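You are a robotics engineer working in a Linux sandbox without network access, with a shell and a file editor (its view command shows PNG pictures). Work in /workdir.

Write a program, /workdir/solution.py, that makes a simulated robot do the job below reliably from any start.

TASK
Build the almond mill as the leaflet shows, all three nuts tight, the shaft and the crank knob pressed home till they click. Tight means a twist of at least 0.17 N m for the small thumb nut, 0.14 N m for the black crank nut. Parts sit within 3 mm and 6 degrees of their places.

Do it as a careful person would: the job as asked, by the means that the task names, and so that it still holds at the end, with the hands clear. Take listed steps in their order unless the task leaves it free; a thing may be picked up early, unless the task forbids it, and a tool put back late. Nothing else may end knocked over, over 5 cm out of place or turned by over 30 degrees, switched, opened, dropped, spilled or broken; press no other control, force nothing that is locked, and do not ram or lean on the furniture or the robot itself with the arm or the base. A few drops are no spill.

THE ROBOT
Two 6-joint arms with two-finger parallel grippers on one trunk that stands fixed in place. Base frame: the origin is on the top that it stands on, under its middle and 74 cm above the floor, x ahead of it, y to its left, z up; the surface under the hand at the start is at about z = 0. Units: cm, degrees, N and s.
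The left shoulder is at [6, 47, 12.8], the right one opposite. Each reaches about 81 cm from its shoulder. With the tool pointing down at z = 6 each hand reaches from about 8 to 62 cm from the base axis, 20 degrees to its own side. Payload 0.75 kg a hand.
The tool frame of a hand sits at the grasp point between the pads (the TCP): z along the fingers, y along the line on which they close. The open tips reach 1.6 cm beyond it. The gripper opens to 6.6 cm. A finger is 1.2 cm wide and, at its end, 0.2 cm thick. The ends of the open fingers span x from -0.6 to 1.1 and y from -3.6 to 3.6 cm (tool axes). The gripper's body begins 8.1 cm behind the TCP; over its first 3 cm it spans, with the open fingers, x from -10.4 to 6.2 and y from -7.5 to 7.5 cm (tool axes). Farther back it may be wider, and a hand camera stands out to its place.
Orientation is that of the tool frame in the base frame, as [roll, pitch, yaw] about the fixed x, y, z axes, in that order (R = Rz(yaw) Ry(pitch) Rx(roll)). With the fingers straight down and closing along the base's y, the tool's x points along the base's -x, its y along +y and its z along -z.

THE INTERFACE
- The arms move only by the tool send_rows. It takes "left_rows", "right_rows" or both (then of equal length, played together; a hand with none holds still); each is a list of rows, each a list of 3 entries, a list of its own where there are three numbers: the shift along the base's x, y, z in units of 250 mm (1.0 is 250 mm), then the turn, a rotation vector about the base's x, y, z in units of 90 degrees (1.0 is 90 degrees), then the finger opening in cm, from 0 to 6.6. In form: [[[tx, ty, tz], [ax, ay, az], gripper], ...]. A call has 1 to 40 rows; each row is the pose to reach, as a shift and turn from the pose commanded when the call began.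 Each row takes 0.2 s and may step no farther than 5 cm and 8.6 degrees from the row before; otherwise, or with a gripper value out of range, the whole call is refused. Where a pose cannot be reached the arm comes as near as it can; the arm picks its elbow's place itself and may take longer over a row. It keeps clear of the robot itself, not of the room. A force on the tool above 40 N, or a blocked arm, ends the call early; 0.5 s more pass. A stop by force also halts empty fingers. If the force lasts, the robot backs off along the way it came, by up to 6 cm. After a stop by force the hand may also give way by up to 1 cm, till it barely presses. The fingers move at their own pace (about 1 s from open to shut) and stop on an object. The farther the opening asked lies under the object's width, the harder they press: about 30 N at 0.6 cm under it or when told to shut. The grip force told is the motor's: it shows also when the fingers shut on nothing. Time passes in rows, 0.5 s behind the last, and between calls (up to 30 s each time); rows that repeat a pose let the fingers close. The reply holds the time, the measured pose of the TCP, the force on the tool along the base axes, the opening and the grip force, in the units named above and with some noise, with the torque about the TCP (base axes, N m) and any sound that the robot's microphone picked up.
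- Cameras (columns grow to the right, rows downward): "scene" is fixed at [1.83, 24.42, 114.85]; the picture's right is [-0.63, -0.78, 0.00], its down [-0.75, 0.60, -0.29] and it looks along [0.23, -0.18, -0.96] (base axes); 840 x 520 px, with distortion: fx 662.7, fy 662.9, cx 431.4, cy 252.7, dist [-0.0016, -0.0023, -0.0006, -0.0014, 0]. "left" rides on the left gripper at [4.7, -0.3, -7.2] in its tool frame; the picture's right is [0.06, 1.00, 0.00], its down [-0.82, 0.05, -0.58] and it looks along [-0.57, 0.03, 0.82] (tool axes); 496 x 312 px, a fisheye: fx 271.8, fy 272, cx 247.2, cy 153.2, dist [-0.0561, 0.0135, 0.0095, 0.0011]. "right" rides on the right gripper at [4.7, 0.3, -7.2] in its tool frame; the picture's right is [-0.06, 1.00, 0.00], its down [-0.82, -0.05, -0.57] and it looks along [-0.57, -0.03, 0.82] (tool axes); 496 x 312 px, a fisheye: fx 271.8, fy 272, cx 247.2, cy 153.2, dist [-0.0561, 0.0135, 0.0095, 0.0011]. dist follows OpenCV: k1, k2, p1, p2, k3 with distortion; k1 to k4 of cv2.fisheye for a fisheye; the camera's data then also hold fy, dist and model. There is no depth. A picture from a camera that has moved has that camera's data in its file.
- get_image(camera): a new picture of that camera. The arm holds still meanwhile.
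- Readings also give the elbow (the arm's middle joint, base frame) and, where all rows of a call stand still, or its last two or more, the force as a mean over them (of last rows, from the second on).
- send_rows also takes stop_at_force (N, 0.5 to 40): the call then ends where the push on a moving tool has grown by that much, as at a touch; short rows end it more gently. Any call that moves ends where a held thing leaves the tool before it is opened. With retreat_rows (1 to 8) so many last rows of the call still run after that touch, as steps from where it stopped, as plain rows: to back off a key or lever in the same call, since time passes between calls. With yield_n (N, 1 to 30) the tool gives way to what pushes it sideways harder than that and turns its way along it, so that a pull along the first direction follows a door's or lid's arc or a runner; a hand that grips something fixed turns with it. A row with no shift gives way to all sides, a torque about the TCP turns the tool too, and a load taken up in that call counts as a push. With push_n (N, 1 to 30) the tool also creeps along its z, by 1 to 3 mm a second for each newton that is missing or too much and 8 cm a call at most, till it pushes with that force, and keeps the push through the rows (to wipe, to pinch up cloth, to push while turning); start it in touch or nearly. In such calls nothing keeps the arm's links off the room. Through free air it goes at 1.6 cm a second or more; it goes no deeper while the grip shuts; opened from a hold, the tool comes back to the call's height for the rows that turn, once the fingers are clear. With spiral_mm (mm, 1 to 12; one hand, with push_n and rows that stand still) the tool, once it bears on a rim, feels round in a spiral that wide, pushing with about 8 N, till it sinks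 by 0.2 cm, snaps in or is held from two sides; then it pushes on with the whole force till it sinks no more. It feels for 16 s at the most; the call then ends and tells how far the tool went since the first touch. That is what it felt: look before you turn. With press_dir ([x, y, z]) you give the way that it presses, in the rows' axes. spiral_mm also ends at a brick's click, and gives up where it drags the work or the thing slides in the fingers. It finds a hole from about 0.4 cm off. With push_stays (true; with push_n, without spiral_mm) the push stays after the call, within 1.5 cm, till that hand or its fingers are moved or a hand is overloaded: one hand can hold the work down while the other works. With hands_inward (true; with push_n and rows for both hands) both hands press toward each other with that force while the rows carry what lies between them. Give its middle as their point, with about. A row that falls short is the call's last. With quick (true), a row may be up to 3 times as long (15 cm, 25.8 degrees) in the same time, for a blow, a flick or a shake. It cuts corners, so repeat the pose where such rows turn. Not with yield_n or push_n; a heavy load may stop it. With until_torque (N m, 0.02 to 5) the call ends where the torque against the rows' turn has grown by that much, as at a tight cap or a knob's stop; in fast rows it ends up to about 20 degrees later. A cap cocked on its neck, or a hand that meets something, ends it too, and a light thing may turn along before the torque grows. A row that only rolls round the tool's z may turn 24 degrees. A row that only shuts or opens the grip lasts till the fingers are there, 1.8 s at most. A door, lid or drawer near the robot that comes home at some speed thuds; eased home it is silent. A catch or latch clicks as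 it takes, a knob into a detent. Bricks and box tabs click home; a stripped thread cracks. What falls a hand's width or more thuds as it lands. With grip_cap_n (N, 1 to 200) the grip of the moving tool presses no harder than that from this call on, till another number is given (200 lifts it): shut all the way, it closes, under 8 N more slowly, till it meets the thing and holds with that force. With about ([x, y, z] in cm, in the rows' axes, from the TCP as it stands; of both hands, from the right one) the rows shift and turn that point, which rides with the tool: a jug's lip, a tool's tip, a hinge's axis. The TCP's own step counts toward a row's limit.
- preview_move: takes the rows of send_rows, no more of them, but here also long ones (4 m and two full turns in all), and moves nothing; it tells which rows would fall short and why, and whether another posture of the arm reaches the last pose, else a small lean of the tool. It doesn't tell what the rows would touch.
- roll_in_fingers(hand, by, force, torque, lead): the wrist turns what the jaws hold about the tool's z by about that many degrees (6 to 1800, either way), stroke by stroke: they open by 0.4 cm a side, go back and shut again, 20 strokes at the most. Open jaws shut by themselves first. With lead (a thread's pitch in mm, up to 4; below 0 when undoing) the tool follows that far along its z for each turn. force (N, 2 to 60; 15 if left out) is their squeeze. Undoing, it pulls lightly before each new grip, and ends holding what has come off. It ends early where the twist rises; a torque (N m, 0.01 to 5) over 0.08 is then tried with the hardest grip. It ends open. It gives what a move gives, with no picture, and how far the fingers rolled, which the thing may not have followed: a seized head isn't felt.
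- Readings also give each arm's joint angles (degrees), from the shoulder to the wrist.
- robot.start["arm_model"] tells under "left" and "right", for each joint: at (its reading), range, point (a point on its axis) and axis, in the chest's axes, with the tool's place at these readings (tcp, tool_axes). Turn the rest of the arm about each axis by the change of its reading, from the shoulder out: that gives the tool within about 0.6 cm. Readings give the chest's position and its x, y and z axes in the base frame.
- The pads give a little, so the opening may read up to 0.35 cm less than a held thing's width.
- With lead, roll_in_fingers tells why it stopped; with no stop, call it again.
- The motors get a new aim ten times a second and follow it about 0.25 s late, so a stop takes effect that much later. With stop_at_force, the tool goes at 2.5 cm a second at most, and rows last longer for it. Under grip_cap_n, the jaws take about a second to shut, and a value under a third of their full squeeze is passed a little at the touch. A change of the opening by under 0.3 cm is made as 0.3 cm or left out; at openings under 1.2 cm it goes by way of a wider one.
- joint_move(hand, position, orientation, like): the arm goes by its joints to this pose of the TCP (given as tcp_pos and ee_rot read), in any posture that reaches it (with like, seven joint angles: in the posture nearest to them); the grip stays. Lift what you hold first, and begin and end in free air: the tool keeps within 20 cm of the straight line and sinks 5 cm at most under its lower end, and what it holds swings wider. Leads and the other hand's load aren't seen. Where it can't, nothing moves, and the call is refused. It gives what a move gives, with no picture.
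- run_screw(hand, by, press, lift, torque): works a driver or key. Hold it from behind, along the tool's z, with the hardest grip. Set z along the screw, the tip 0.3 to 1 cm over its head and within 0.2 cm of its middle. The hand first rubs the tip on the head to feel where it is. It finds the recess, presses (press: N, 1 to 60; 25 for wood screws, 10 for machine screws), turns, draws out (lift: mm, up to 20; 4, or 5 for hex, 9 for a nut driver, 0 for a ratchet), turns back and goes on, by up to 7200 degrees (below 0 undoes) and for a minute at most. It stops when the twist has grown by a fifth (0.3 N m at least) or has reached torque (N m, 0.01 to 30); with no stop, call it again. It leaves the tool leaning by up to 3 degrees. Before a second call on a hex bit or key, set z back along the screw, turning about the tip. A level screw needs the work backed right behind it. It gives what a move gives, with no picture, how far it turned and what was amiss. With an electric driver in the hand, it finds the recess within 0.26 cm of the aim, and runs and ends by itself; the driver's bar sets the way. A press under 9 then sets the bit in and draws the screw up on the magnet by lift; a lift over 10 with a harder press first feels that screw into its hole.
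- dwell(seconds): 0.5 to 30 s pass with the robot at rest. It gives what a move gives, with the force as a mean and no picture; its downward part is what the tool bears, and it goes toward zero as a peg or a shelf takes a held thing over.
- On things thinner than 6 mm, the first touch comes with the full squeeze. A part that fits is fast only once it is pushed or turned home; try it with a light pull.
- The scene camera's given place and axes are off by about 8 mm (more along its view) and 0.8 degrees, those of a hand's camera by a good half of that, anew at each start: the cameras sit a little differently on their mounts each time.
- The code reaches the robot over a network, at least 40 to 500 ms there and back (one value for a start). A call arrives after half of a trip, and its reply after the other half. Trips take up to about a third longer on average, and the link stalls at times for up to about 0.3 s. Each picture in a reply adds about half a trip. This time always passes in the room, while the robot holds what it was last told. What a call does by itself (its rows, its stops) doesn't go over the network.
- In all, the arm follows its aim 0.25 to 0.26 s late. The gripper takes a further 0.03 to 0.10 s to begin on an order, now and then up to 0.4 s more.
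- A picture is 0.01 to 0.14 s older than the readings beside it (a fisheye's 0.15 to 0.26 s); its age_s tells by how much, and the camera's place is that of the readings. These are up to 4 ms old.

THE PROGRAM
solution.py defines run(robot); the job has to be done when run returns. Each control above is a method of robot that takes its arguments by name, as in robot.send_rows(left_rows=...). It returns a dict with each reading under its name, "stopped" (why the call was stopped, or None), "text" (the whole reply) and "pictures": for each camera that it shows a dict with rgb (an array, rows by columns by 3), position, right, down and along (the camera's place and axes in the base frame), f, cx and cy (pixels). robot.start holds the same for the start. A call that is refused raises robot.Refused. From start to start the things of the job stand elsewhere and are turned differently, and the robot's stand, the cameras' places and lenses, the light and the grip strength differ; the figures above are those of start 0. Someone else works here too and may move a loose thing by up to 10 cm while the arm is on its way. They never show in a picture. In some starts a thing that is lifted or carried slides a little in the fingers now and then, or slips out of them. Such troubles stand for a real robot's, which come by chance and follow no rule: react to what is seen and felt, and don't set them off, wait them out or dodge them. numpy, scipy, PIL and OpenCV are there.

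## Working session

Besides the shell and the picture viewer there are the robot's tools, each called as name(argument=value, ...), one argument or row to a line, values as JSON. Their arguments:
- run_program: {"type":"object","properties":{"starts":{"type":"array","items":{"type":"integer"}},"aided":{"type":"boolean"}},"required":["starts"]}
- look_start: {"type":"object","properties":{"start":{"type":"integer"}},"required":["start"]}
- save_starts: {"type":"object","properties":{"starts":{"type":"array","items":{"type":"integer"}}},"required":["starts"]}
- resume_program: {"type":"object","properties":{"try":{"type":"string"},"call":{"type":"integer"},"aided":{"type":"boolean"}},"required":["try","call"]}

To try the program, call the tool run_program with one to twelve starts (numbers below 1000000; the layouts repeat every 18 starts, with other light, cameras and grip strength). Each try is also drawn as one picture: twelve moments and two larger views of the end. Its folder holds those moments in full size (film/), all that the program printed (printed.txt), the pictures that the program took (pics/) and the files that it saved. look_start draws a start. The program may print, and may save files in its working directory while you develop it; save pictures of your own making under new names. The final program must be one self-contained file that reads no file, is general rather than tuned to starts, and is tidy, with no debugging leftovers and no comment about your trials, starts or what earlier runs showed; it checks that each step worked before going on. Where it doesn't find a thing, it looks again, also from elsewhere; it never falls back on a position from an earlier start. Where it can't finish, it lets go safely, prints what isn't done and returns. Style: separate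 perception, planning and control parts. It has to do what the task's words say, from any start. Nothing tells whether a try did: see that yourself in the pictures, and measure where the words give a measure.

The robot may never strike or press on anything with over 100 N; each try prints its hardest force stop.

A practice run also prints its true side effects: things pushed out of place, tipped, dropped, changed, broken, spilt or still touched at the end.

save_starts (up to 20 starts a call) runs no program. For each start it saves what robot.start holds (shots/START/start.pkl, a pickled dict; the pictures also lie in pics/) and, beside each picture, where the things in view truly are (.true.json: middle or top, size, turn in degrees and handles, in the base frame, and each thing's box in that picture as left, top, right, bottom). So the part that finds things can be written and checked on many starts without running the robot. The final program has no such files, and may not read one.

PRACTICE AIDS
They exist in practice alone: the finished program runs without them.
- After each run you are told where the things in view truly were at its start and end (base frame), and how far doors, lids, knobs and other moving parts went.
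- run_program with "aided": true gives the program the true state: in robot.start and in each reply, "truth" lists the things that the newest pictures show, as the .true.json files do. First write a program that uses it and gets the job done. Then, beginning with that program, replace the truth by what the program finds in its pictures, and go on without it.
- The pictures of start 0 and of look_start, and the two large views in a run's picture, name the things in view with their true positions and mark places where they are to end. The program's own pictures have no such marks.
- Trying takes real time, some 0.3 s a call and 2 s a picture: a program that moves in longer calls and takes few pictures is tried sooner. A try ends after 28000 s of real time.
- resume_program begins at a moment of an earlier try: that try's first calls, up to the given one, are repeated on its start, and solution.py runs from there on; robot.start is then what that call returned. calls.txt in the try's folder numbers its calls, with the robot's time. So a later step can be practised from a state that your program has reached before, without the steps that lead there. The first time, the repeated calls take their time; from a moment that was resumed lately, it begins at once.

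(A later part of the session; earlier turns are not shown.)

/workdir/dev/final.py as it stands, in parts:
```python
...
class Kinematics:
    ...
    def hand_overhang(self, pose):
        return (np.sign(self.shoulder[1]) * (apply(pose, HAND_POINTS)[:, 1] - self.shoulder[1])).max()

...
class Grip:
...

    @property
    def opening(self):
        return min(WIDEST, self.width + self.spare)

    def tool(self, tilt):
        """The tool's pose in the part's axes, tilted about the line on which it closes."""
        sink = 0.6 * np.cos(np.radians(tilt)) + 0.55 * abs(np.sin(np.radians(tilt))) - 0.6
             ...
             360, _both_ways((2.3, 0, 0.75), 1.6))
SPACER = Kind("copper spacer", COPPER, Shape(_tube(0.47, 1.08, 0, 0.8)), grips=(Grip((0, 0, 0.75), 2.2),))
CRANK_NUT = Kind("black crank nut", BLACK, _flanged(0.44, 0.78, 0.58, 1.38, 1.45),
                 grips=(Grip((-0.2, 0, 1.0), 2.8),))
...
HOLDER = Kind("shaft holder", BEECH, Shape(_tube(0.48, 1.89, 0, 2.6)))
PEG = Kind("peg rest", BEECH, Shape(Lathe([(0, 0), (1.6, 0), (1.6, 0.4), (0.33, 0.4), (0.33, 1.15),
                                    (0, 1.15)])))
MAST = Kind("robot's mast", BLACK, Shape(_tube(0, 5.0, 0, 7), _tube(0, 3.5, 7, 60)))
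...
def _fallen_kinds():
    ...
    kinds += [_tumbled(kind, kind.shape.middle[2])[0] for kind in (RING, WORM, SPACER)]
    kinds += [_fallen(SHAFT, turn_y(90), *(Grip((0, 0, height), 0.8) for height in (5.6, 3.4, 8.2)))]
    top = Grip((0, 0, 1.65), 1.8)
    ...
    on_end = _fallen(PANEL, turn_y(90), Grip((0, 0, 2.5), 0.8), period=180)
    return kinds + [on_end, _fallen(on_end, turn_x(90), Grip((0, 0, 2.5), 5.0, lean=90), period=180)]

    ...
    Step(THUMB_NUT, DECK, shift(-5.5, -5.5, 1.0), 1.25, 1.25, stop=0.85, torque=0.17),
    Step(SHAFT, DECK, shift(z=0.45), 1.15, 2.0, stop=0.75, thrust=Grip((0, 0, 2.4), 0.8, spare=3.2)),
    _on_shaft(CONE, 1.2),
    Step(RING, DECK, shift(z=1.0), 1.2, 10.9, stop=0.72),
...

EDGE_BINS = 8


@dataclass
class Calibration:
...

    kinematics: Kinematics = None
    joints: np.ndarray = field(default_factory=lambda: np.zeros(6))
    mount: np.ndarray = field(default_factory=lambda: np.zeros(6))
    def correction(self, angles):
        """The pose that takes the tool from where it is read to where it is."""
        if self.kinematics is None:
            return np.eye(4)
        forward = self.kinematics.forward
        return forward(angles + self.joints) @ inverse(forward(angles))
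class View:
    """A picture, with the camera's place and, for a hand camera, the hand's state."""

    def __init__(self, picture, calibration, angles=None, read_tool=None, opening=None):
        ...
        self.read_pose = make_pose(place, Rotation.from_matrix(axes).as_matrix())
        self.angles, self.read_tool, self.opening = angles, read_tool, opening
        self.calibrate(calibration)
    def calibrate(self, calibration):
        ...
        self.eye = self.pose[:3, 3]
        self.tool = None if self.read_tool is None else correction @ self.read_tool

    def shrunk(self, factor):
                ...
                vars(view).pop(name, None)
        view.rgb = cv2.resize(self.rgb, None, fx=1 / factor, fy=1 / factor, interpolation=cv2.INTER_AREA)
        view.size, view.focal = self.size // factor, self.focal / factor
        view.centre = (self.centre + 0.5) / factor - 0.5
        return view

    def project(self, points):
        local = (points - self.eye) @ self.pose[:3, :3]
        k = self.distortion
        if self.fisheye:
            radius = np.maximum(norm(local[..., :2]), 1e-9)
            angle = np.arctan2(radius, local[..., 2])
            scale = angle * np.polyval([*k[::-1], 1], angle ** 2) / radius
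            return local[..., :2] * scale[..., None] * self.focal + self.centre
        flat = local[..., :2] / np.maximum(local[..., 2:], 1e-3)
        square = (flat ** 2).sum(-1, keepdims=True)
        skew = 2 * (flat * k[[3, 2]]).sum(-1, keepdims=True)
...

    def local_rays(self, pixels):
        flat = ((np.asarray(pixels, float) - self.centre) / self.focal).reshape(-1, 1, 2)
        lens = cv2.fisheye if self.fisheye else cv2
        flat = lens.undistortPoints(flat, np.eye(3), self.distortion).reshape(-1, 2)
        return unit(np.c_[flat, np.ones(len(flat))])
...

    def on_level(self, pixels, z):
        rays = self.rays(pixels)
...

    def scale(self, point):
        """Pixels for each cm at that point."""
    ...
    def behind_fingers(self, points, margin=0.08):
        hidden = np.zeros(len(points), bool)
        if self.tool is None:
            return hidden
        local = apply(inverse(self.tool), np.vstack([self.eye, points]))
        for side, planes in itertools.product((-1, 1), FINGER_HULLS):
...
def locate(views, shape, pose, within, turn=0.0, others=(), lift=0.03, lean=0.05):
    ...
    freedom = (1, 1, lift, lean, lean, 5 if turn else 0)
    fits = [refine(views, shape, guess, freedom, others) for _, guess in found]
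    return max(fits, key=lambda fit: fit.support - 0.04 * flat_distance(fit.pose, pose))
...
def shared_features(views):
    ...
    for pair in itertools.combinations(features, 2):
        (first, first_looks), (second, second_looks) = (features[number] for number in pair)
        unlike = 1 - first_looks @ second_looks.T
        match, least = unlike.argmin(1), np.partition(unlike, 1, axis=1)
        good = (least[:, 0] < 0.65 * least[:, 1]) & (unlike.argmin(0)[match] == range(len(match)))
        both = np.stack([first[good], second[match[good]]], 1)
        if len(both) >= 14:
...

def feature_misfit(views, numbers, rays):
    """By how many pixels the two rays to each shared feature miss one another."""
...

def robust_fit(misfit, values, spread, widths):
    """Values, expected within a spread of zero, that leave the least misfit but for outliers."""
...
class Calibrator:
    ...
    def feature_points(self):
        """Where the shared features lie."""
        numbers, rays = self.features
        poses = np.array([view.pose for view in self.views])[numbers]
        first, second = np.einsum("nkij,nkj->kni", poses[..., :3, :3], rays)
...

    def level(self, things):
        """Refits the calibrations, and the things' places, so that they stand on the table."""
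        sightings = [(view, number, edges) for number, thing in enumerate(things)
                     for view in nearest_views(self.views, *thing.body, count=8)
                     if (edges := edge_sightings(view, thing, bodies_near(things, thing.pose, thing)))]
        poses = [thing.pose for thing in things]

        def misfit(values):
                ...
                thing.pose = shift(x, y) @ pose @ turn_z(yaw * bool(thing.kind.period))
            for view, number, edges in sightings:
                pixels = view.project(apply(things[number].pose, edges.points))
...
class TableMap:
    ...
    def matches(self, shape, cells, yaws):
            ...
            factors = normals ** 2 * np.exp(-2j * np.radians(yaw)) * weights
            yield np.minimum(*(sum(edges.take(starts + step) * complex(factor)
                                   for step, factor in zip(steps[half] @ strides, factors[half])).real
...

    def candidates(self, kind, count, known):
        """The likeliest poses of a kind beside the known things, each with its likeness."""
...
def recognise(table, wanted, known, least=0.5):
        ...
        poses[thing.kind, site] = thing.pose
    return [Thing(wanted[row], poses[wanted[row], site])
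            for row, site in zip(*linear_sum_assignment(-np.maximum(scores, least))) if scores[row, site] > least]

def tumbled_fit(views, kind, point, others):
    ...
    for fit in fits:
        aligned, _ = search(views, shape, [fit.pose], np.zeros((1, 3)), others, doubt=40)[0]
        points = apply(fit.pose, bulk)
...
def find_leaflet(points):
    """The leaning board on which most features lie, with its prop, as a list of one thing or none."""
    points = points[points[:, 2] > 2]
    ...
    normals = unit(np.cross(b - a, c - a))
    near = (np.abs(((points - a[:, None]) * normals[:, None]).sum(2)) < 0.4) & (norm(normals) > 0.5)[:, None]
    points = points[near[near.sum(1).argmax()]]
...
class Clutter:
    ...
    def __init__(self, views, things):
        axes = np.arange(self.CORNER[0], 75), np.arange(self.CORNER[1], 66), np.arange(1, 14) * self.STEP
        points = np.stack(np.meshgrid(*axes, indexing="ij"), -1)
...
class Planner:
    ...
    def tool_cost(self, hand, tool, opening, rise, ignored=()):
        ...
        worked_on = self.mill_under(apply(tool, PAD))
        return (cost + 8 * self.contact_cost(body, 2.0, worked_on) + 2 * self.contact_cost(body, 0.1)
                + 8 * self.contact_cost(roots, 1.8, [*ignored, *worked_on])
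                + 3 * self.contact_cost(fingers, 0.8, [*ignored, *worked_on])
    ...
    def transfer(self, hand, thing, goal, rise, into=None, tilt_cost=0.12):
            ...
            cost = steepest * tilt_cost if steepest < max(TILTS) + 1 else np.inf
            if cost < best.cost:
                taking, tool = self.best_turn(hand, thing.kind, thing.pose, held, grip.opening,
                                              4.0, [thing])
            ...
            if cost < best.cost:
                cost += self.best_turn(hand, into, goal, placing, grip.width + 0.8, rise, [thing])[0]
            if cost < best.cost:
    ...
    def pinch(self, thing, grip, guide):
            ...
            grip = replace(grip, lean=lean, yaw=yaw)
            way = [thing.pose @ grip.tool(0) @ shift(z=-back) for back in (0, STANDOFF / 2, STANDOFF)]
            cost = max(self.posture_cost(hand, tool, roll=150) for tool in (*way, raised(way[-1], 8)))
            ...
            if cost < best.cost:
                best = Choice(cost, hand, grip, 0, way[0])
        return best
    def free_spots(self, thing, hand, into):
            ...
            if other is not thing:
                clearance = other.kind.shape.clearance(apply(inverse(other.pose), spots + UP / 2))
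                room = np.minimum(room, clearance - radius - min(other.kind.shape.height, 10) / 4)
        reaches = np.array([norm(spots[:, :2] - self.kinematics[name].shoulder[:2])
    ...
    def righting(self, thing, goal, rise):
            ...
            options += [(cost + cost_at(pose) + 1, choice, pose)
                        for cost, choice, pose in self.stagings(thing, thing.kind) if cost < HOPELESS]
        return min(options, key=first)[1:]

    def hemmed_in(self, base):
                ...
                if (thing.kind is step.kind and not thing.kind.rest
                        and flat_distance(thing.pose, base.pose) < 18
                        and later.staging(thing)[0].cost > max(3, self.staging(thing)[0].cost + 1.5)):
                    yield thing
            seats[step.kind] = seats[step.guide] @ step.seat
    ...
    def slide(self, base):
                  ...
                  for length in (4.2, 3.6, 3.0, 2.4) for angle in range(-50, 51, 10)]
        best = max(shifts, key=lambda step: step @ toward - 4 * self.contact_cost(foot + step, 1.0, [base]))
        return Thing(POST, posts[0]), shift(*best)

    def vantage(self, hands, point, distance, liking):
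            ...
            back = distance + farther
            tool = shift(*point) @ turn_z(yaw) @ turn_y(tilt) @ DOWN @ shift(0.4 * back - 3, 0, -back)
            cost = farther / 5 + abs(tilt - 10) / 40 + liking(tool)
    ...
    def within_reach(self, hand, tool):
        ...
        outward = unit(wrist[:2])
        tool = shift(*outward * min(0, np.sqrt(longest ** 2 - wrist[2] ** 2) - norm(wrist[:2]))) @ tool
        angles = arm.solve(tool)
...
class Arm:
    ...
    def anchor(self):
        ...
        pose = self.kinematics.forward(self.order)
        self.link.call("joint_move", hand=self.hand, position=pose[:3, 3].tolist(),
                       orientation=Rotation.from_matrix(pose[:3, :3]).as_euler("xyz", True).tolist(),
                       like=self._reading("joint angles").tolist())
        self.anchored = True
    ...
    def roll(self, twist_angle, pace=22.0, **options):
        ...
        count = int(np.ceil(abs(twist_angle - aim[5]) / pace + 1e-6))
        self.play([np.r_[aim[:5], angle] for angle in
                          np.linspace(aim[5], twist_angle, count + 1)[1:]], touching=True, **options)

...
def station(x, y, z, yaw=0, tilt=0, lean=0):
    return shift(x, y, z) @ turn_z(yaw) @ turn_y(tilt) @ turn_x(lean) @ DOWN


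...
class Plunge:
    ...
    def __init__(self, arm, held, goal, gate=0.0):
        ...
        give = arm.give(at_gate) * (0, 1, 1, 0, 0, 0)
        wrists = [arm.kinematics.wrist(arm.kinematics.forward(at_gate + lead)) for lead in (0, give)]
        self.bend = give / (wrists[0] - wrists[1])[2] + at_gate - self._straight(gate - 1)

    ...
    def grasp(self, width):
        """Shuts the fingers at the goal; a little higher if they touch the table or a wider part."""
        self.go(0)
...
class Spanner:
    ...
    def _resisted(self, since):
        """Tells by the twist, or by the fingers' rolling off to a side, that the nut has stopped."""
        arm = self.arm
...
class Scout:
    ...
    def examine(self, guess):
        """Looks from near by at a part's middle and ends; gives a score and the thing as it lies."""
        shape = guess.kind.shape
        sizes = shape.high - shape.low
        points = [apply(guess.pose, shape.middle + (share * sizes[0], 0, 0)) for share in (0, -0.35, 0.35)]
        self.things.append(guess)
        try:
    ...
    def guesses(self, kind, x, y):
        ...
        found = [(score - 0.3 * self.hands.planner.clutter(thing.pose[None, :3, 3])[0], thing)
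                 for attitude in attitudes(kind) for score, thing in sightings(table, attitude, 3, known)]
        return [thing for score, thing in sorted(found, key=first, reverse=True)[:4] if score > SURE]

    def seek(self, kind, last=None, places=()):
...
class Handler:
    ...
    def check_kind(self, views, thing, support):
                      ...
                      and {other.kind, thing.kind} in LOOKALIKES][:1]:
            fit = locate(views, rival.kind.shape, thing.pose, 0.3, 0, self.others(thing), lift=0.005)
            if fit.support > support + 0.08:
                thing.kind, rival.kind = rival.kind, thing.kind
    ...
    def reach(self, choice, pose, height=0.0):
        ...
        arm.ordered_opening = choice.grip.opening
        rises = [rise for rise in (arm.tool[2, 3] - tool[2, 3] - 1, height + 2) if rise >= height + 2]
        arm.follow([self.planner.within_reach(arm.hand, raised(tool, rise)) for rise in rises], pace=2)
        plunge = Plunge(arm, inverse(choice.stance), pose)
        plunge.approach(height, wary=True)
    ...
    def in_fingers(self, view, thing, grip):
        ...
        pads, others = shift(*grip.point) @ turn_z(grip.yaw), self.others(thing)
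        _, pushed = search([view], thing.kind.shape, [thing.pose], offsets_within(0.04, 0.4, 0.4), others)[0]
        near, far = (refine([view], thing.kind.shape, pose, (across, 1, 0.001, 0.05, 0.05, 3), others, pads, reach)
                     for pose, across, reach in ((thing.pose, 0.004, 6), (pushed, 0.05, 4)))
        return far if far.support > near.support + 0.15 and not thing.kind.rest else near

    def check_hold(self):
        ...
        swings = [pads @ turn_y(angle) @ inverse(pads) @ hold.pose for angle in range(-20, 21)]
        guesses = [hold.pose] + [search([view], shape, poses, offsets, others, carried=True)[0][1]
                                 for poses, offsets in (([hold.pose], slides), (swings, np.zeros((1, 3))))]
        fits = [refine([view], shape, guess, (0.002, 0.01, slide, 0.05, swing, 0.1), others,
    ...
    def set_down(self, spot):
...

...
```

```bash
cd /workdir/dev; cat > /tmp/e1.py <<'E'
import sys; sys.path.insert(0,'/workdir/dev')
from ed import *
rep(15,'''        return (np.sign(self.shoulder[1]) * (apply(pose, HAND_POINTS)[:, 1] - self.shoulder[1])).max()''',
'''        beside = apply(pose, HAND_POINTS)[:, 1] - self.shoulder[1]
        return (np.sign(self.shoulder[1]) * beside).max()''')
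rep(17,'''0, 0.8)), grips=(Grip((0, 0, 0.75), 2.2),))''','''0, 0.8)),
              grips=(Grip((0, 0, 0.75), 2.2),))''')
rep(17,'''PEG = Kind("peg rest", BEECH, Shape(Lathe([(0, 0), (1.6, 0), (1.6, 0.4), (0.33, 0.4), (0.33, 1.15),
                                    (0, 1.15)])))''','''PEG = Kind("peg rest", BEECH,
           Shape(Lathe([(0, 0), (1.6, 0), (1.6, 0.4), (0.33, 0.4), (0.33, 1.15), (0, 1.15)])))''')
rep(17,'''*(Grip((0, 0, height), 0.8) for height in (5.6, 3.4, 8.2)))]''','''*(Grip((0, 0, z), 0.8) for z in (5.6, 3.4, 8.2)))]''')
rep(17,'''    return kinds + [on_end, _fallen(on_end, turn_x(90), Grip((0, 0, 2.5), 5.0, lean=90), period=180)]''',
'''    flat = _fallen(on_end, turn_x(90), Grip((0, 0, 2.5), 5.0, lean=90), period=180)
    return kinds + [on_end, flat]''')
rep(18,'''stop=0.75, thrust=''','''stop=0.75,
         thrust=''')
rep(20,'''        view.rgb = cv2.resize(self.rgb, None, fx=1 / factor, fy=1 / factor, interpolation=cv2.INTER_AREA)
        view.size, view.focal = self.size // factor, self.focal / factor
''','''        view.size, view.focal = self.size // factor, self.focal / factor
        view.rgb = cv2.resize(self.rgb, None, fx=1 / factor, fy=1 / factor,
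                              interpolation=cv2.INTER_AREA)
''')
rep(20,'''    kinematics: Kinematics = None
''','''    kinematics: Kinematics
''')
rep(20,'''        if self.kinematics is None:
            return np.eye(4)
''','')
span(20,'''    """A picture, with the camera's place and''','''        self.angles, self.read_tool''','''    """A picture of a hand's fisheye camera, with the camera's place and the hand's state."""

    def __init__(self, picture, calibration, angles, read_tool, opening):
        self.rgb = picture["rgb"]
        self.size = np.array(self.rgb.shape[1::-1])
        self.focal = np.array([picture["f"], picture["fy"]])
        self.centre = np.array([picture["cx"], picture["cy"]])
        self.distortion = np.array(picture["dist"], float)
        axes = np.array([picture[name] for name in ("right", "down", "along")]).T
        self.read_pose = make_pose(apply(read_tool, calibration.kinematics.camera),
                                   Rotation.from_matrix(axes).as_matrix())
''')
rep(20,'''        self.tool = None if self.read_tool is None else correction @ self.read_tool''','''        self.tool = correction @ self.read_tool''')
span(20,'''        k = self.distortion
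''','''    def local_rays''','''        radius = np.maximum(norm(local[..., :2]), 1e-9)
        angle = np.arctan2(radius, local[..., 2])
        scale = angle * np.polyval([*self.distortion[::-1], 1], angle ** 2) / radius
        return local[..., :2] * scale[..., None] * self.focal + self.centre

''')
rep(20,'''        lens = cv2.fisheye if self.fisheye else cv2
        flat = lens.undistortPoints''','''        flat = cv2.fisheye.undistortPoints''')
rep(20,'''        if self.tool is None:
            return hidden
''','')
rep(22,'''        (first, first_looks), (second, second_looks) = (features[number] for number in pair)
        unlike = 1 - first_looks @ second_looks.T''','''        (ours, our_looks), (theirs, their_looks) = (features[number] for number in pair)
        unlike = 1 - our_looks @ their_looks.T''')
rep(22,'''np.stack([first[good], second[match[good]]], 1)''','''np.stack([ours[good], theirs[match[good]]], 1)''')
span(22,'''def feature_misfit''','''def robust_fit''','''def feature_rays(views, numbers, rays):
    """The two eyes that see each shared feature, and their two rays to it."""
    poses = np.array([view.pose for view in views])[numbers]
    return poses[..., :3, 3].swapaxes(0, 1), np.einsum("nkij,nkj->kni", poses[..., :3, :3], rays)


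def feature_misfit(views, numbers, rays):
    """By how many pixels the two rays to each shared feature miss one another."""
    (here, there), (ours, theirs) = feature_rays(views, numbers, rays)
    planes = np.cross(there - here, ours), np.cross(there - here, theirs)
    return views[0].focal[0] * (planes[0] * theirs).sum(1) / np.hypot(*map(norm, planes))


''')
span(22,'''        numbers, rays = self.features
''','''    def level''','''        (here, there), (ours, theirs) = feature_rays(self.views, *self.features)
        normal = np.cross(ours, theirs)
        sure = (norm(normal) > 0.15) & (np.abs(feature_misfit(self.views, *self.features)) < 1)
        reach = (np.cross(there - here, theirs) * normal).sum(1)[sure] / norm(normal[sure]) ** 2
        return here[sure] + ours[sure] * reach[:, None]

''')
span(22,'''        sightings = [(view''','''        poses = [thing''','''        seen = [(view, number, edges) for number, thing in enumerate(things)
                for view in nearest_views(self.views, *thing.body, count=8)
                if (edges := edge_sightings(view, thing, bodies_near(things, thing.pose, thing)))]
''')
rep(22,'edges in sightings:','edges in seen:')
span(24,'''            yield np.minimum(*(sum(''','''    def candidates''','''            totals = [sum(edges.take(starts + step) * complex(factor)
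                          for step, factor in zip(steps[half] @ strides, factors[half])).real
                      / weights[half].sum() for half in halves]
            yield np.minimum(*totals)

''')
rep(24,'''    return [Thing(wanted[row], poses[wanted[row], site])
            for row, site in zip(*linear_sum_assignment(-np.maximum(scores, least))) if scores[row, site] > least]''',
'''    pairs = zip(*linear_sum_assignment(-np.maximum(scores, least)))
    return [Thing(wanted[row], poses[wanted[row], site])
            for row, site in pairs if scores[row, site] > least]''')
rep(24,'with its prop, as a list of one thing or none.','with its prop: one thing or none.')
rep(24,'''    near = (np.abs(((points - a[:, None]) * normals[:, None]).sum(2)) < 0.4) & (norm(normals) > 0.5)[:, None]''',
'''    heights = ((points - a[:, None]) * normals[:, None]).sum(2)
    near = (np.abs(heights) < 0.4) & (norm(normals) > 0.5)[:, None]''')
rep(24,'''        axes = np.arange(self.CORNER[0], 75), np.arange(self.CORNER[1], 66), np.arange(1, 14) * self.STEP''',
'''        axes = (np.arange(self.CORNER[0], 75), np.arange(self.CORNER[1], 66),
                np.arange(1, 14) * self.STEP)''')
rep(30,'''worked_on) + 2 * self.contact_cost(body, 0.1)''','''worked_on)
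                + 2 * self.contact_cost(body, 0.1)''')
rep(30,'''                cost += self.best_turn(hand, into, goal, placing, grip.width + 0.8, rise, [thing])[0]''',
'''                cost += self.best_turn(hand, into, goal, placing, grip.slack, rise, [thing])[0]''')
rep(17,'''    def tool(self, tilt):''','''    @property
    def slack(self):
        """The opening at which the fingers have let go."""
        return self.width + 0.8

    def tool(self, tilt):''')
rep(50,'''hold.grip.width + 0.8, 2, [thing])''','''hold.grip.slack, 2, [thing])''')
rep(50,'''choice.grip.width + 0.8, step''','''choice.grip.slack, step''')
span(30,'''            way = [thing.pose @ grip.tool(0)''','''            if cost < best.cost:
                cost += 8''','''            tool = thing.pose @ grip.tool(0)
            way = [tool @ shift(z=-back) for back in (0, STANDOFF / 2, STANDOFF)]
            cost = max(self.posture_cost(hand, pose, roll=150)
                       for pose in (*way, raised(way[-1], 8)))
''')
rep(30,'Choice(cost, hand, grip, 0, way[0])','Choice(cost, hand, grip, 0, tool)')
rep(30,'''                clearance = other.kind.shape.clearance(apply(inverse(other.pose), spots + UP / 2))
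                room = np.minimum(room, clearance - radius''','''                gaps = clearance([other.body], spots + UP / 2)
                room = np.minimum(room, gaps - radius''')
rep(30,'''self.stagings(thing, thing.kind) if cost < HOPELESS]''','''self.stagings(thing, thing.kind)
                        if cost < HOPELESS]''')
rep(30,'''                        and flat_distance(thing.pose, base.pose) < 18
                        and later.staging(thing)[0].cost > max(3, self.staging(thing)[0].cost + 1.5)):
                    yield thing''','''                        and flat_distance(thing.pose, base.pose) < 18):
                    then, now = (planner.staging(thing)[0].cost for planner in (later, self))
                    if then > max(3, now + 1.5):
                        yield thing''')
rep(30,'''        best = max(shifts, key=lambda step: step @ toward - 4 * self.contact_cost(foot + step, 1.0, [base]))
        return Thing(POST, posts[0]), shift(*best)''','''        gains = [step @ toward - 4 * self.contact_cost(foot + step, 1.0, [base]) for step in shifts]
        return Thing(POST, posts[0]), shift(*shifts[np.argmax(gains)])''')
rep(30,'''            tool = shift(*point) @ turn_z(yaw) @ turn_y(tilt) @ DOWN @ shift(0.4 * back - 3, 0, -back)''',
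'''            tool = upright(point, yaw) @ turn_y(tilt) @ DOWN @ shift(0.4 * back - 3, 0, -back)''')
rep(30,'''        tool = shift(*outward * min(0, np.sqrt(longest ** 2 - wrist[2] ** 2) - norm(wrist[:2]))) @ tool''',
'''        spare = np.sqrt(longest ** 2 - wrist[2] ** 2) - norm(wrist[:2])
        tool = shift(*outward * min(0, spare)) @ tool''')
rep(40,'''        self.link.call("joint_move", hand=self.hand, position=pose[:3, 3].tolist(),
                       orientation=Rotation.from_matrix(pose[:3, :3]).as_euler("xyz", True).tolist(),
                       like=self._reading("joint angles").tolist())''','''        turns = Rotation.from_matrix(pose[:3, :3]).as_euler("xyz", degrees=True)
        self.link.call("joint_move", hand=self.hand, position=pose[:3, 3].tolist(),
                       orientation=turns.tolist(), like=self._reading("joint angles").tolist())''')
rep(40,'''        self.play([np.r_[aim[:5], angle] for angle in
                          np.linspace(aim[5], twist_angle, count + 1)[1:]], touching=True, **options)''',
'''        angles = np.linspace(aim[5], twist_angle, count + 1)[1:]
        self.play([np.r_[aim[:5], angle] for angle in angles], touching=True, **options)''')
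rep(45,'''arm.kinematics.forward(at_gate + lead)) for lead in (0, give)]''','''arm.kinematics.forward(at_gate + lead))
                  for lead in (0, give)]''')
rep(45,'a little higher if they touch the table or a wider part.','higher up if they touch the table or a wider part.')
rep(45,"or by the fingers' rolling off to a side, that the nut has stopped.","or by the fingers' rolling aside, that the nut has stopped.")
rep(50,"Looks from near by at a part's middle and ends; gives a score and the thing as it lies.","Looks closely at a part's middle and ends; gives a score and the thing as it lies.")
rep(50,'''(share * sizes[0], 0, 0)) for share in''','''(share * sizes[0], 0, 0))
                  for share in''')
rep(50,'''for attitude in attitudes(kind) for score, thing in sightings(table, attitude, 3, known)]''','''for attitude in attitudes(kind)
                 for score, thing in sightings(table, attitude, 3, known)]
        found.sort(key=first, reverse=True)''')
rep(50,'''        return [thing for score, thing in sorted(found, key=first, reverse=True)[:4] if''','''        return [thing for score, thing in found[:4] if''')
rep(50,'''thing.pose, 0.3, 0, self.others(thing), lift=0.005)''','''thing.pose, 0.3, 0, self.others(thing),
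                         lift=0.005)''')
span(50,'''        rises = [rise for rise in''','''        plunge = Plunge(arm, inverse(choice.stance)''','''        high, low = arm.tool[2, 3] - tool[2, 3] - 1, height + 2
        arm.follow([self.planner.within_reach(arm.hand, raised(tool, rise))
                    for rise in (high, low) if rise >= low], pace=2)
''')
span(50,'''        _, pushed = search(''','''        return far if''','''        shape, pushes = thing.kind.shape, offsets_within(0.04, 0.4, 0.4)
        _, pushed = search([view], shape, [thing.pose], pushes, others)[0]
        near, far = (
            refine([view], shape, pose, (across, 1, 0.001, 0.05, 0.05, 3), others, pads, reach)
            for pose, across, reach in ((thing.pose, 0.004, 6), (pushed, 0.05, 4)))
''')
span(50,'''        guesses = [hold.pose] + [search''','''        fits = [refine''','''        guesses = [hold.pose] + [search([view], shape, poses, offsets, others, carried=True)[0][1]
                                 for poses, offsets in (([hold.pose], slides), (swings, IN_PLACE))]
''')
rep(20,'''EDGE_BINS = 8
''','''EDGE_BINS = 8
IN_PLACE = np.zeros((1, 3))
''')
rep(24,'np.zeros((1, 3))','IN_PLACE');rep(50,'np.zeros((1, 3))','IN_PLACE')
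rep(50,'''        doubts = (0, 0.05 if far else 0.15, 0.07 if max(shape.radius, shape.height / 2) > 3 else 0.15)''',
'''        large = max(shape.radius, shape.height / 2) > 3
        doubts = (0, 0.05 if far else 0.15, 0.07 if large else 0.15)''')
rep(50,'''        others = [thing.body for thing in self.things if thing.fitted and''','''        others = [thing.body for thing in self.things
                  if thing.fitted and''')
rep(50,'''        things = [thing for thing in self.things if thing.kind.standing''','''        things = [thing for thing in self.things
                  if thing.kind.standing''')
rep(50,'''        fits = [locate(views, BASE.shape, base.pose @ turn_z(yaw), 1.5, 12, self.handler.others(base), 0.1)''',
'''        others = self.handler.others(base)
        fits = [locate(views, BASE.shape, base.pose @ turn_z(yaw), 1.5, 12, others, lift=0.1)''')
rep(50,"by way of places between if it has to be righted or passed on.","with stops between if it has to be righted or passed on.")
rep(50,"one that had fallen may roll or fall again.","one that had fallen may do so again.")
rep(50,'''        thing.pose, thing.fitted, self.mounted[step] = self.mill.seat(step), True, (thing, choice, turn)''',
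'''        thing.pose, thing.fitted = self.mill.seat(step), True
        self.mounted[step] = thing, choice, turn''')
rep(50,'''turn_x(lean) for way in range''','''turn_x(lean)
                 for way in range''')
rep(50,'''            _, pose = search(views, thing.kind.shape, [pose], offsets_within(0.08, *[within] * 3), others)[0]''',
'''            offsets = offsets_within(0.08, within, within, within)
            _, pose = search(views, thing.kind.shape, [pose], offsets, others)[0]''')
span(50,'''    def tighten(self, thing, step):''','''        twists = self.planner''','''    def tighten(self, thing, step):
        """Sets the hand upright round a nut, and screws the nut down till it is tight."""
        grip, arm = thing.kind.grips[0], self.hands.arms[FITTER]
        stance = grip.tool(0)

        def nearest_upright():
            return thing.pose @ turn_z(yaw_of(inverse(thing.pose) @ arm.tool @ DOWN)) @ stance

        if norm(apply(arm.tool, PAD) - apply(thing.pose, grip.point)) > 1.5:
            self.mill.inspect(nearest_upright())
            _, tool = self.planner.best_turn(FITTER, thing.kind, thing.pose, stance,
                                             grip.opening, 1)
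            self.handler.reach(Choice(0, FITTER, grip, 0, tool), tool @ inverse(stance), 0.3)
        tool = raised(thing.pose @ stance, 0.2)
        if tilt_of(arm.tool @ DOWN) > 3:
            arm.move(raised(nearest_upright(), 0.4))
''')
# every check ends in a verdict
rep(50,'''        for tries_left in (2, 1, 0):
            views = self.mill.inspect(self.mill.seat(step) @ turn''','''        strict, passable = (step.leeway, 0.4, 3), (0.45, 0.6, 6)
        for limits in (strict, strict, passable):
            views = self.mill.inspect(self.mill.seat(step) @ turn''')
span(50,'''            astray = norm(miss[:2, 3])''','''            self.handler.pick(thing, replace''','''            if fit.support < SURE / 2:
                raise Setback(f"the {thing.kind.name} is not seen in its place")
            astray = np.greater((norm(miss[:2, 3]), miss[2, 3], abs(yaw_of(miss))), limits).any()
            if fit.support < SURE or not astray:
                return
''')
rep(50,'''            self.handler.release(self.mill.seat(step))
''','''            self.handler.release(self.mill.seat(step))
        raise Setback(f"the {thing.kind.name} does not sit as it should")
''')
rep(50,'''"""Looks whether a part sits as it should, and if not sets it right."""''','''"""Looks at a part that was felt to go in, and sets it right if it is clearly astray."""''')
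rep(50,'''        for _ in range(3):
            goal = self.mill.seat(CRANK_STEP)''','''        for within in (1.2, 1.2, 1.2, 2.4):
            goal = self.mill.seat(CRANK_STEP)''')
rep(50,'if abs(astray) < 1.2:','if abs(astray) < within:')
rep(50,'''            Plunge(arm, inverse(arm.tool) @ goal, goal).go(5)
''','''            Plunge(arm, inverse(arm.tool) @ goal, goal).go(5)
        raise Setback("the crank does not stay where the leaflet shows it")
''')
rep(50,'''                reason = str(setback)
''','''                reason = str(setback)
                print(f"Setback: {reason}.")
''')
rep(50,'''        log('END')  #D
''','''        print("The mill is built: three nuts felt tight, shaft and knob heard to click.")
        log('END')  #D
''')
rep(50,'''def run(robot):
''','''def run(robot):
    """Builds the mill, tells how that went, and takes both hands clear."""
''')
E
python3 /tmp/e1.py && python3 mkfinal.py; awk 'length>100{print FNR": "$0}' final.py; cat names.py; python3 - <<'E'
import pickle,glob
for f in sorted(glob.glob('/workdir/shots/*/start.pkl'))[:40]:
    s=pickle.load(open(f,'rb'));print({(p.get('model'),len(p['dist']),'fy' in p,p['rgb'].shape) for k,p in s['pictures'].items() if k!='scene'},end=' ')
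E
```

```text
134960 2886 long>110: [] n>100: 0
"""undefined global names"""
import sys,dis,builtins,types
c=compile(open(sys.argv[1]).read(),'s','exec');st=set(dir(builtins));ld={}
def go(c):
    for i in dis.get_instructions(c):
        if i.opname in('STORE_NAME','STORE_GLOBAL'): st.add(i.argval)
        if i.opname in('LOAD_NAME','LOAD_GLOBAL'): ld[i.argval]=c.co_name
    for k in c.co_consts:
        if isinstance(k,types.CodeType): go(k)
go(c)
for k,v in ld.items():
    if k not in st and not k.startswith('__'): print('UNDEFINED',k,'in',v)
{('fisheye', 4, True, (312, 496, 3))} {('fisheye', 4, True, (312, 496, 3))} {('fisheye', 4, True, (312, 496, 3))} {('fisheye', 4, True, (312, 496, 3))} {('fisheye', 4, True, (312, 496, 3))} {('fisheye', 4, True, (312, 496, 3))} {('fisheye', 4, True, (312, 496, 3))} {('fisheye', 4, True, (312, 496, 3))} {('fisheye', 4, True, (312, 496, 3))} {('fisheye', 4, True, (312, 496, 3))} {('fisheye', 4, True, (312, 496, 3))} {('fisheye', 4, True, (312, 496, 3))} {('fisheye', 4, True, (312, 496, 3))} {('fisheye', 4, True, (312, 496, 3))} {('fisheye', 4, True, (312, 496, 3))} {('fisheye', 4, True, (312, 496, 3))} {('fisheye', 4, True, (312, 496, 3))} {('fisheye', 4, True, (312, 496, 3))} 
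```

```bash
cd /workdir/dev; python3 - <<'E'
import pickle,glob,ast,re,collections
print({(p.get('model'),len(p['dist']),'fy' in p) for f in glob.glob('/workdir/runs/041*/v?.pkl')+glob.glob('/workdir/runs/041*/v3?.pkl') for p in [pickle.load(open(f,'rb'))[0]]})
s=open('final.py').read();t=ast.parse(s)
use=collections.Counter()
for n in ast.walk(t):
    if isinstance(n,ast.Name) and isinstance(n.ctx,ast.Load): use[n.id]+=1
    if isinstance(n,ast.Attribute) and isinstance(n.ctx,ast.Load): use[n.attr]+=1
for n in ast.walk(t):
    if isinstance(n,(ast.FunctionDef,ast.ClassDef)) and not use[n.name] and not n.name.startswith('__'): print('unused def',n.name)
    if isinstance(n,ast.Name) and isinstance(n.ctx,ast.Store) and not use[n.id] and n.id!='_': print('unused name',n.id,n.lineno)
    if isinstance(n,ast.Attribute) and isinstance(n.ctx,ast.Store) and not use[n.attr]: print('unused attr',n.attr,n.lineno)
    if isinstance(n,(ast.Import,ast.ImportFrom)):
        for a in n.names:
            if not use[a.asname or a.name]: print('unused import',a.name)
    if isinstance(n,ast.FunctionDef):
        ld={m.id for m in ast.walk(n) if isinstance(m,ast.Name) and isinstance(m.ctx,ast.Load)}
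        st={m.id for m in ast.walk(n) if isinstance(m,ast.Name) and isinstance(m.ctx,ast.Store)}|{a.arg for a in n.args.args}
        x=st-ld-{'_','self'}
        if x: print('unused local',n.name,x)
E
grep -nE '^\s*#|  # ' final.py | grep -v '=====' ; grep -nE 'log\(|mark\(|truth|pickle|open\(|checkpoint' final.py
```

```text
{('fisheye', 4, True)}
unused import least_squares
unused def wrap
unused local edges {'eye'}
unused def on_level
21:# GEOMETRY AND MODELS
366:# One finger in the tool's axes, with y counted outward from its pad: its blade, its root,
367:# and the three edges that its own camera sees against the background.
380:# The hand behind the fingers as boxes (x, y and z ranges): rail, motor, and the two cameras.
484:# Looks from above: how much lighter, redder and yellower than the table.
545:# Rests are found together with the parts that stand in them.
599:# How high above the table the pads have to be when the hand is tilted far.
661:# Degrees by which the crank hangs down in the play that its nut leaves.
688:# PERCEPTION
1384:# PLANNING
1388:# How far arm and hand may stand out sideways beyond the shoulder, where no camera looks.
1390:# With its hand nearer to the shoulder than this, the robot may find its own body in the way.
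1392:# How far before a thing a level hand stops to look at it.
1394:# The cost from which on a hand would surely run into something.
1716:# CONTROL
1719:# Half the angle through which each joint's aim moves before its friction gives way.
1721:# Degrees by which shoulder and elbow give way for each cm that the wrist lies out from them.
1723:# The share of a joint's shortfall that is made up for in its next move.
1725:# N m for each radian that a joint is kept from its aim.
1727:# N cm of the shoulder's friction that show in the force read while the arm sinks.
2064:        # The robot leaves out very small steps; a swing of the waist's aim within its play
2065:        # makes it take them.
2183:    # N m of the wrist's own friction that show in the twist read, and the allowance for its noise.
2249:# THE JOB
2252:# Tool poses whose pictures cover the table and, between them, turn every joint.
2266:# Where to try a part that does not go in at once, in cm: a spiral like a sunflower's.
805:        red, green, blue = np.moveaxis(np.log(smooth + 20), 2, 0)
```

```bash
cd /workdir/dev; cat > /tmp/e2.py <<'E'
import sys; sys.path.insert(0,'/workdir/dev')
from ed import *
G='/workdir/dev/src/00_geometry.py'
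rep(G,'import least_squares, linear','import linear')
span(G,'def wrap(','def norm(','')
span(20,'    def on_level(','    def scale(','')
rep(50,'''        """Tries an action anew after each setback, a few times."""''','''        """Tries an action anew, a few times, after a setback or a fit that has no solution."""''')
rep(50,'''            except Setback as setback:''','''            except (Setback, np.linalg.LinAlgError) as setback:''')
E
python3 /tmp/e2.py && python3 mkfinal.py && cp final.py ../solution.py && cp -r src src_042 && cd .. && python3 -c "import solution" && tail -25 solution.py
```

```text
134756 2878 long>110: [] n>100: 0
            _, tool = self.planner.best_turn(FITTER, thing.kind, thing.pose, stance,
                                             grip.opening, 1)
            self.handler.reach(Choice(0, FITTER, grip, 0, tool), tool @ inverse(stance), 0.3)
        tool = raised(thing.pose @ stance, 0.2)
        if tilt_of(arm.tool @ DOWN) > 3:
            arm.move(raised(nearest_upright(), 0.4))
        twists = self.planner.twist_range(FITTER, tool, grip.opening)
        tight = Spanner(arm, tool, grip.width, twists).screw(step)
        if not tight:
            raise Setback(f"the {thing.kind.name} does not get tight")
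        Plunge(arm, inverse(arm.tool) @ thing.pose, thing.pose).go(2.5)


def run(robot):
    """Builds the mill, tells how that went, and takes both hands clear."""
    builder = Builder(robot)
    try:
        builder.build()
        print("The mill is built: three nuts felt tight, shaft and knob heard to click.")
    except GiveUp as reason:
        left = ", ".join(step.kind.name for step in LEAFLET[len(builder.done):])
        print(f"Stopped: {reason}. Not done: {left}.")
    for hand in HANDS:
        with suppress(Setback):
            builder.hands.rest(hand)
```

run_program(
  starts=[96,97],
)

```text
start 96: the program ran to its end; ended at 2913 s after 1644 calls; force stops 0; side effects: none; picture: runs/042_start96/film.png
truly, at the start (base frame, cm): mill base middle [34.4, 7.6, 4.5], turned -90.0 degrees; side panel middle [40.6, 26.5, 2.9], turned -90.0 degrees; side panel middle [44.6, 26.5, 2.9], turned -90.0 degrees; side panel middle [48.6, 26.5, 2.9], turned -90.0 degrees; meal drawer middle [15.0, -0.6, 2.4], turned -93.0 degrees; green deck plate middle [45.1, 46.2, 1.1], turned -131.0 degrees; cone burr middle [46.1, 13.8, 1.1], turned -38.0 degrees; ring burr middle [20.3, 14.3, 1.1], turned -72.0 degrees; feed worm middle [45.4, 7.0, 1.1], turned -130.0 degrees; copper hopper middle [46.3, -23.3, 2.4], turned 165.0 degrees; black bridge middle [35.8, -8.7, 0.7], turned -131.0 degrees; brass bush middle [21.8, -13.1, 0.8], turned -170.0 degrees; mill crank middle [20.6, -18.6, 1.1], turned -10.0 degrees; copper spacer middle [48.6, -8.4, 0.4], turned -169.0 degrees; small thumb nut middle [9.8, 32.1, 0.8], turned -140.0 degrees; small thumb nut middle [17.2, 31.5, 0.8], turned -73.0 degrees
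truly, at the end (base frame, cm): mill base middle [32.2, 10.5, 4.5], turned -89.0 degrees; side panel middle [32.4, 5.2, 4.1], turned 1.0 degrees; meal drawer middle [30.7, 10.5, 4.0], turned -89.0 degrees; green deck plate middle [32.2, 10.5, 7.7], turned 91.0 degrees; cone burr middle [32.2, 10.4, 9.3], turned -51.0 degrees; ring burr middle [32.2, 10.4, 8.7], turned -133.0 degrees; feed worm middle [32.2, 10.4, 11.4], turned 99.0 degrees; copper hopper middle [32.2, 10.4, 11.2], turned -99.0 degrees; black bridge middle [32.3, 10.6, 13.8], turned -88.0 degrees; brass bush middle [32.2, 10.5, 14.5], turned -139.0 degrees; mill crank middle [32.3, 7.1, 16.2], turned -89.0 degrees; small thumb nut middle [37.8, 5.2, 8.3], turned -143.0 degrees; small thumb nut middle [26.6, 15.9, 8.3], turned -92.0 degrees; mill shaft middle [32.2, 10.5, 12.7], turned 148.0 degrees; black crank nut middle [32.2, 10.4, 18.0], turned -16.0 degrees; crank knob middle [32.4, 3.5, 17.6], turned -80.0 degrees
Setback: the meal drawer is not where it should be.
Setback: the right arm was stopped: stopped in row 6 (right hand): the held thing left the tool; the commanded pose is now the measured one.
Setback: the right arm was stopped: stopped in row 6 (right hand): the held thing left the tool; the commanded pose is now the measured one.
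Setback: the right arm was stopped: stopped in row 5 (right hand): the held thing left the tool; the commanded pose is now the measured one.
The mill is built: three nuts felt tight, shaft and knob heard to click.

start 97: the program ran to its end; ended at 2900 s after 1726 calls; force stops 0; side effects: none; picture: runs/042_start97/film.png
truly, at the start (base frame, cm): mill base middle [39.1, 8.1, 4.5], turned -102.0 degrees; side panel middle [40.6, 26.5, 2.9], turned -90.0 degrees; side panel middle [44.6, 26.5, 2.9], turned -90.0 degrees; side panel middle [48.6, 26.5, 2.9], turned -90.0 degrees; meal drawer middle [8.6, 28.2, 2.4], turned 85.0 degrees; green deck plate middle [33.3, 48.5, 1.1], turned 89.0 degrees; cone burr middle [42.9, -5.6, 1.1], turned 103.0 degrees; ring burr middle [22.7, -4.6, 1.1], turned -145.0 degrees; feed worm middle [34.2, -5.9, 1.1], turned -13.0 degrees; copper hopper middle [45.1, -14.0, 2.4], turned -90.0 degrees; black bridge middle [19.2, -17.3, 0.7], turned -52.0 degrees; brass bush middle [33.0, -17.6, 0.8], turned 35.0 degrees; mill crank middle [37.1, -26.9, 1.1], turned -143.0 degrees; copper spacer middle [46.9, -24.9, 0.4], turned -167.0 degrees; small thumb nut middle [33.6, 30.7, 0.8], turned 174.0 degrees; small thumb nut middle [20.1, 42.2, 0.8], turned 145.0 degrees
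truly, at the end (base frame, cm): mill base middle [36.7, 10.9, 4.5], turned -102.0 degrees; meal drawer middle [35.3, 11.3, 4.0], turned -102.0 degrees; green deck plate middle [36.8, 10.8, 7.7], turned 78.0 degrees; cone burr middle [36.9, 10.8, 9.3], turned 148.0 degrees; ring burr middle [36.8, 10.8, 8.7], turned -114.0 degrees; feed worm middle [36.8, 10.8, 11.4], turned -45.0 degrees; copper hopper middle [36.8, 10.9, 11.2], turned 46.0 degrees; black bridge middle [36.9, 10.9, 13.8], turned -102.0 degrees; brass bush middle [36.8, 10.9, 14.5], turned 96.0 degrees; mill crank middle [36.1, 7.6, 16.2], turned -102.0 degrees; small thumb nut middle [40.9, 4.4, 8.3], turned 123.0 degrees; small thumb nut middle [32.5, 17.5, 8.3], turned 86.0 degrees; mill shaft middle [36.8, 10.8, 12.7], turned 161.0 degrees; black crank nut middle [36.8, 10.8, 18.0], turned 178.0 degrees; crank knob middle [35.4, 4.0, 17.6], turned -79.0 degrees; plain milk bottle middle [37.6, -35.5, 5.5], turned -90.0 degrees
Setback: the left arm was stopped: stopped in row 9 (left hand): the held thing left the tool; the commanded pose is now the measured one.
The mill is built: three nuts felt tight, shaft and knob heard to click.
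```

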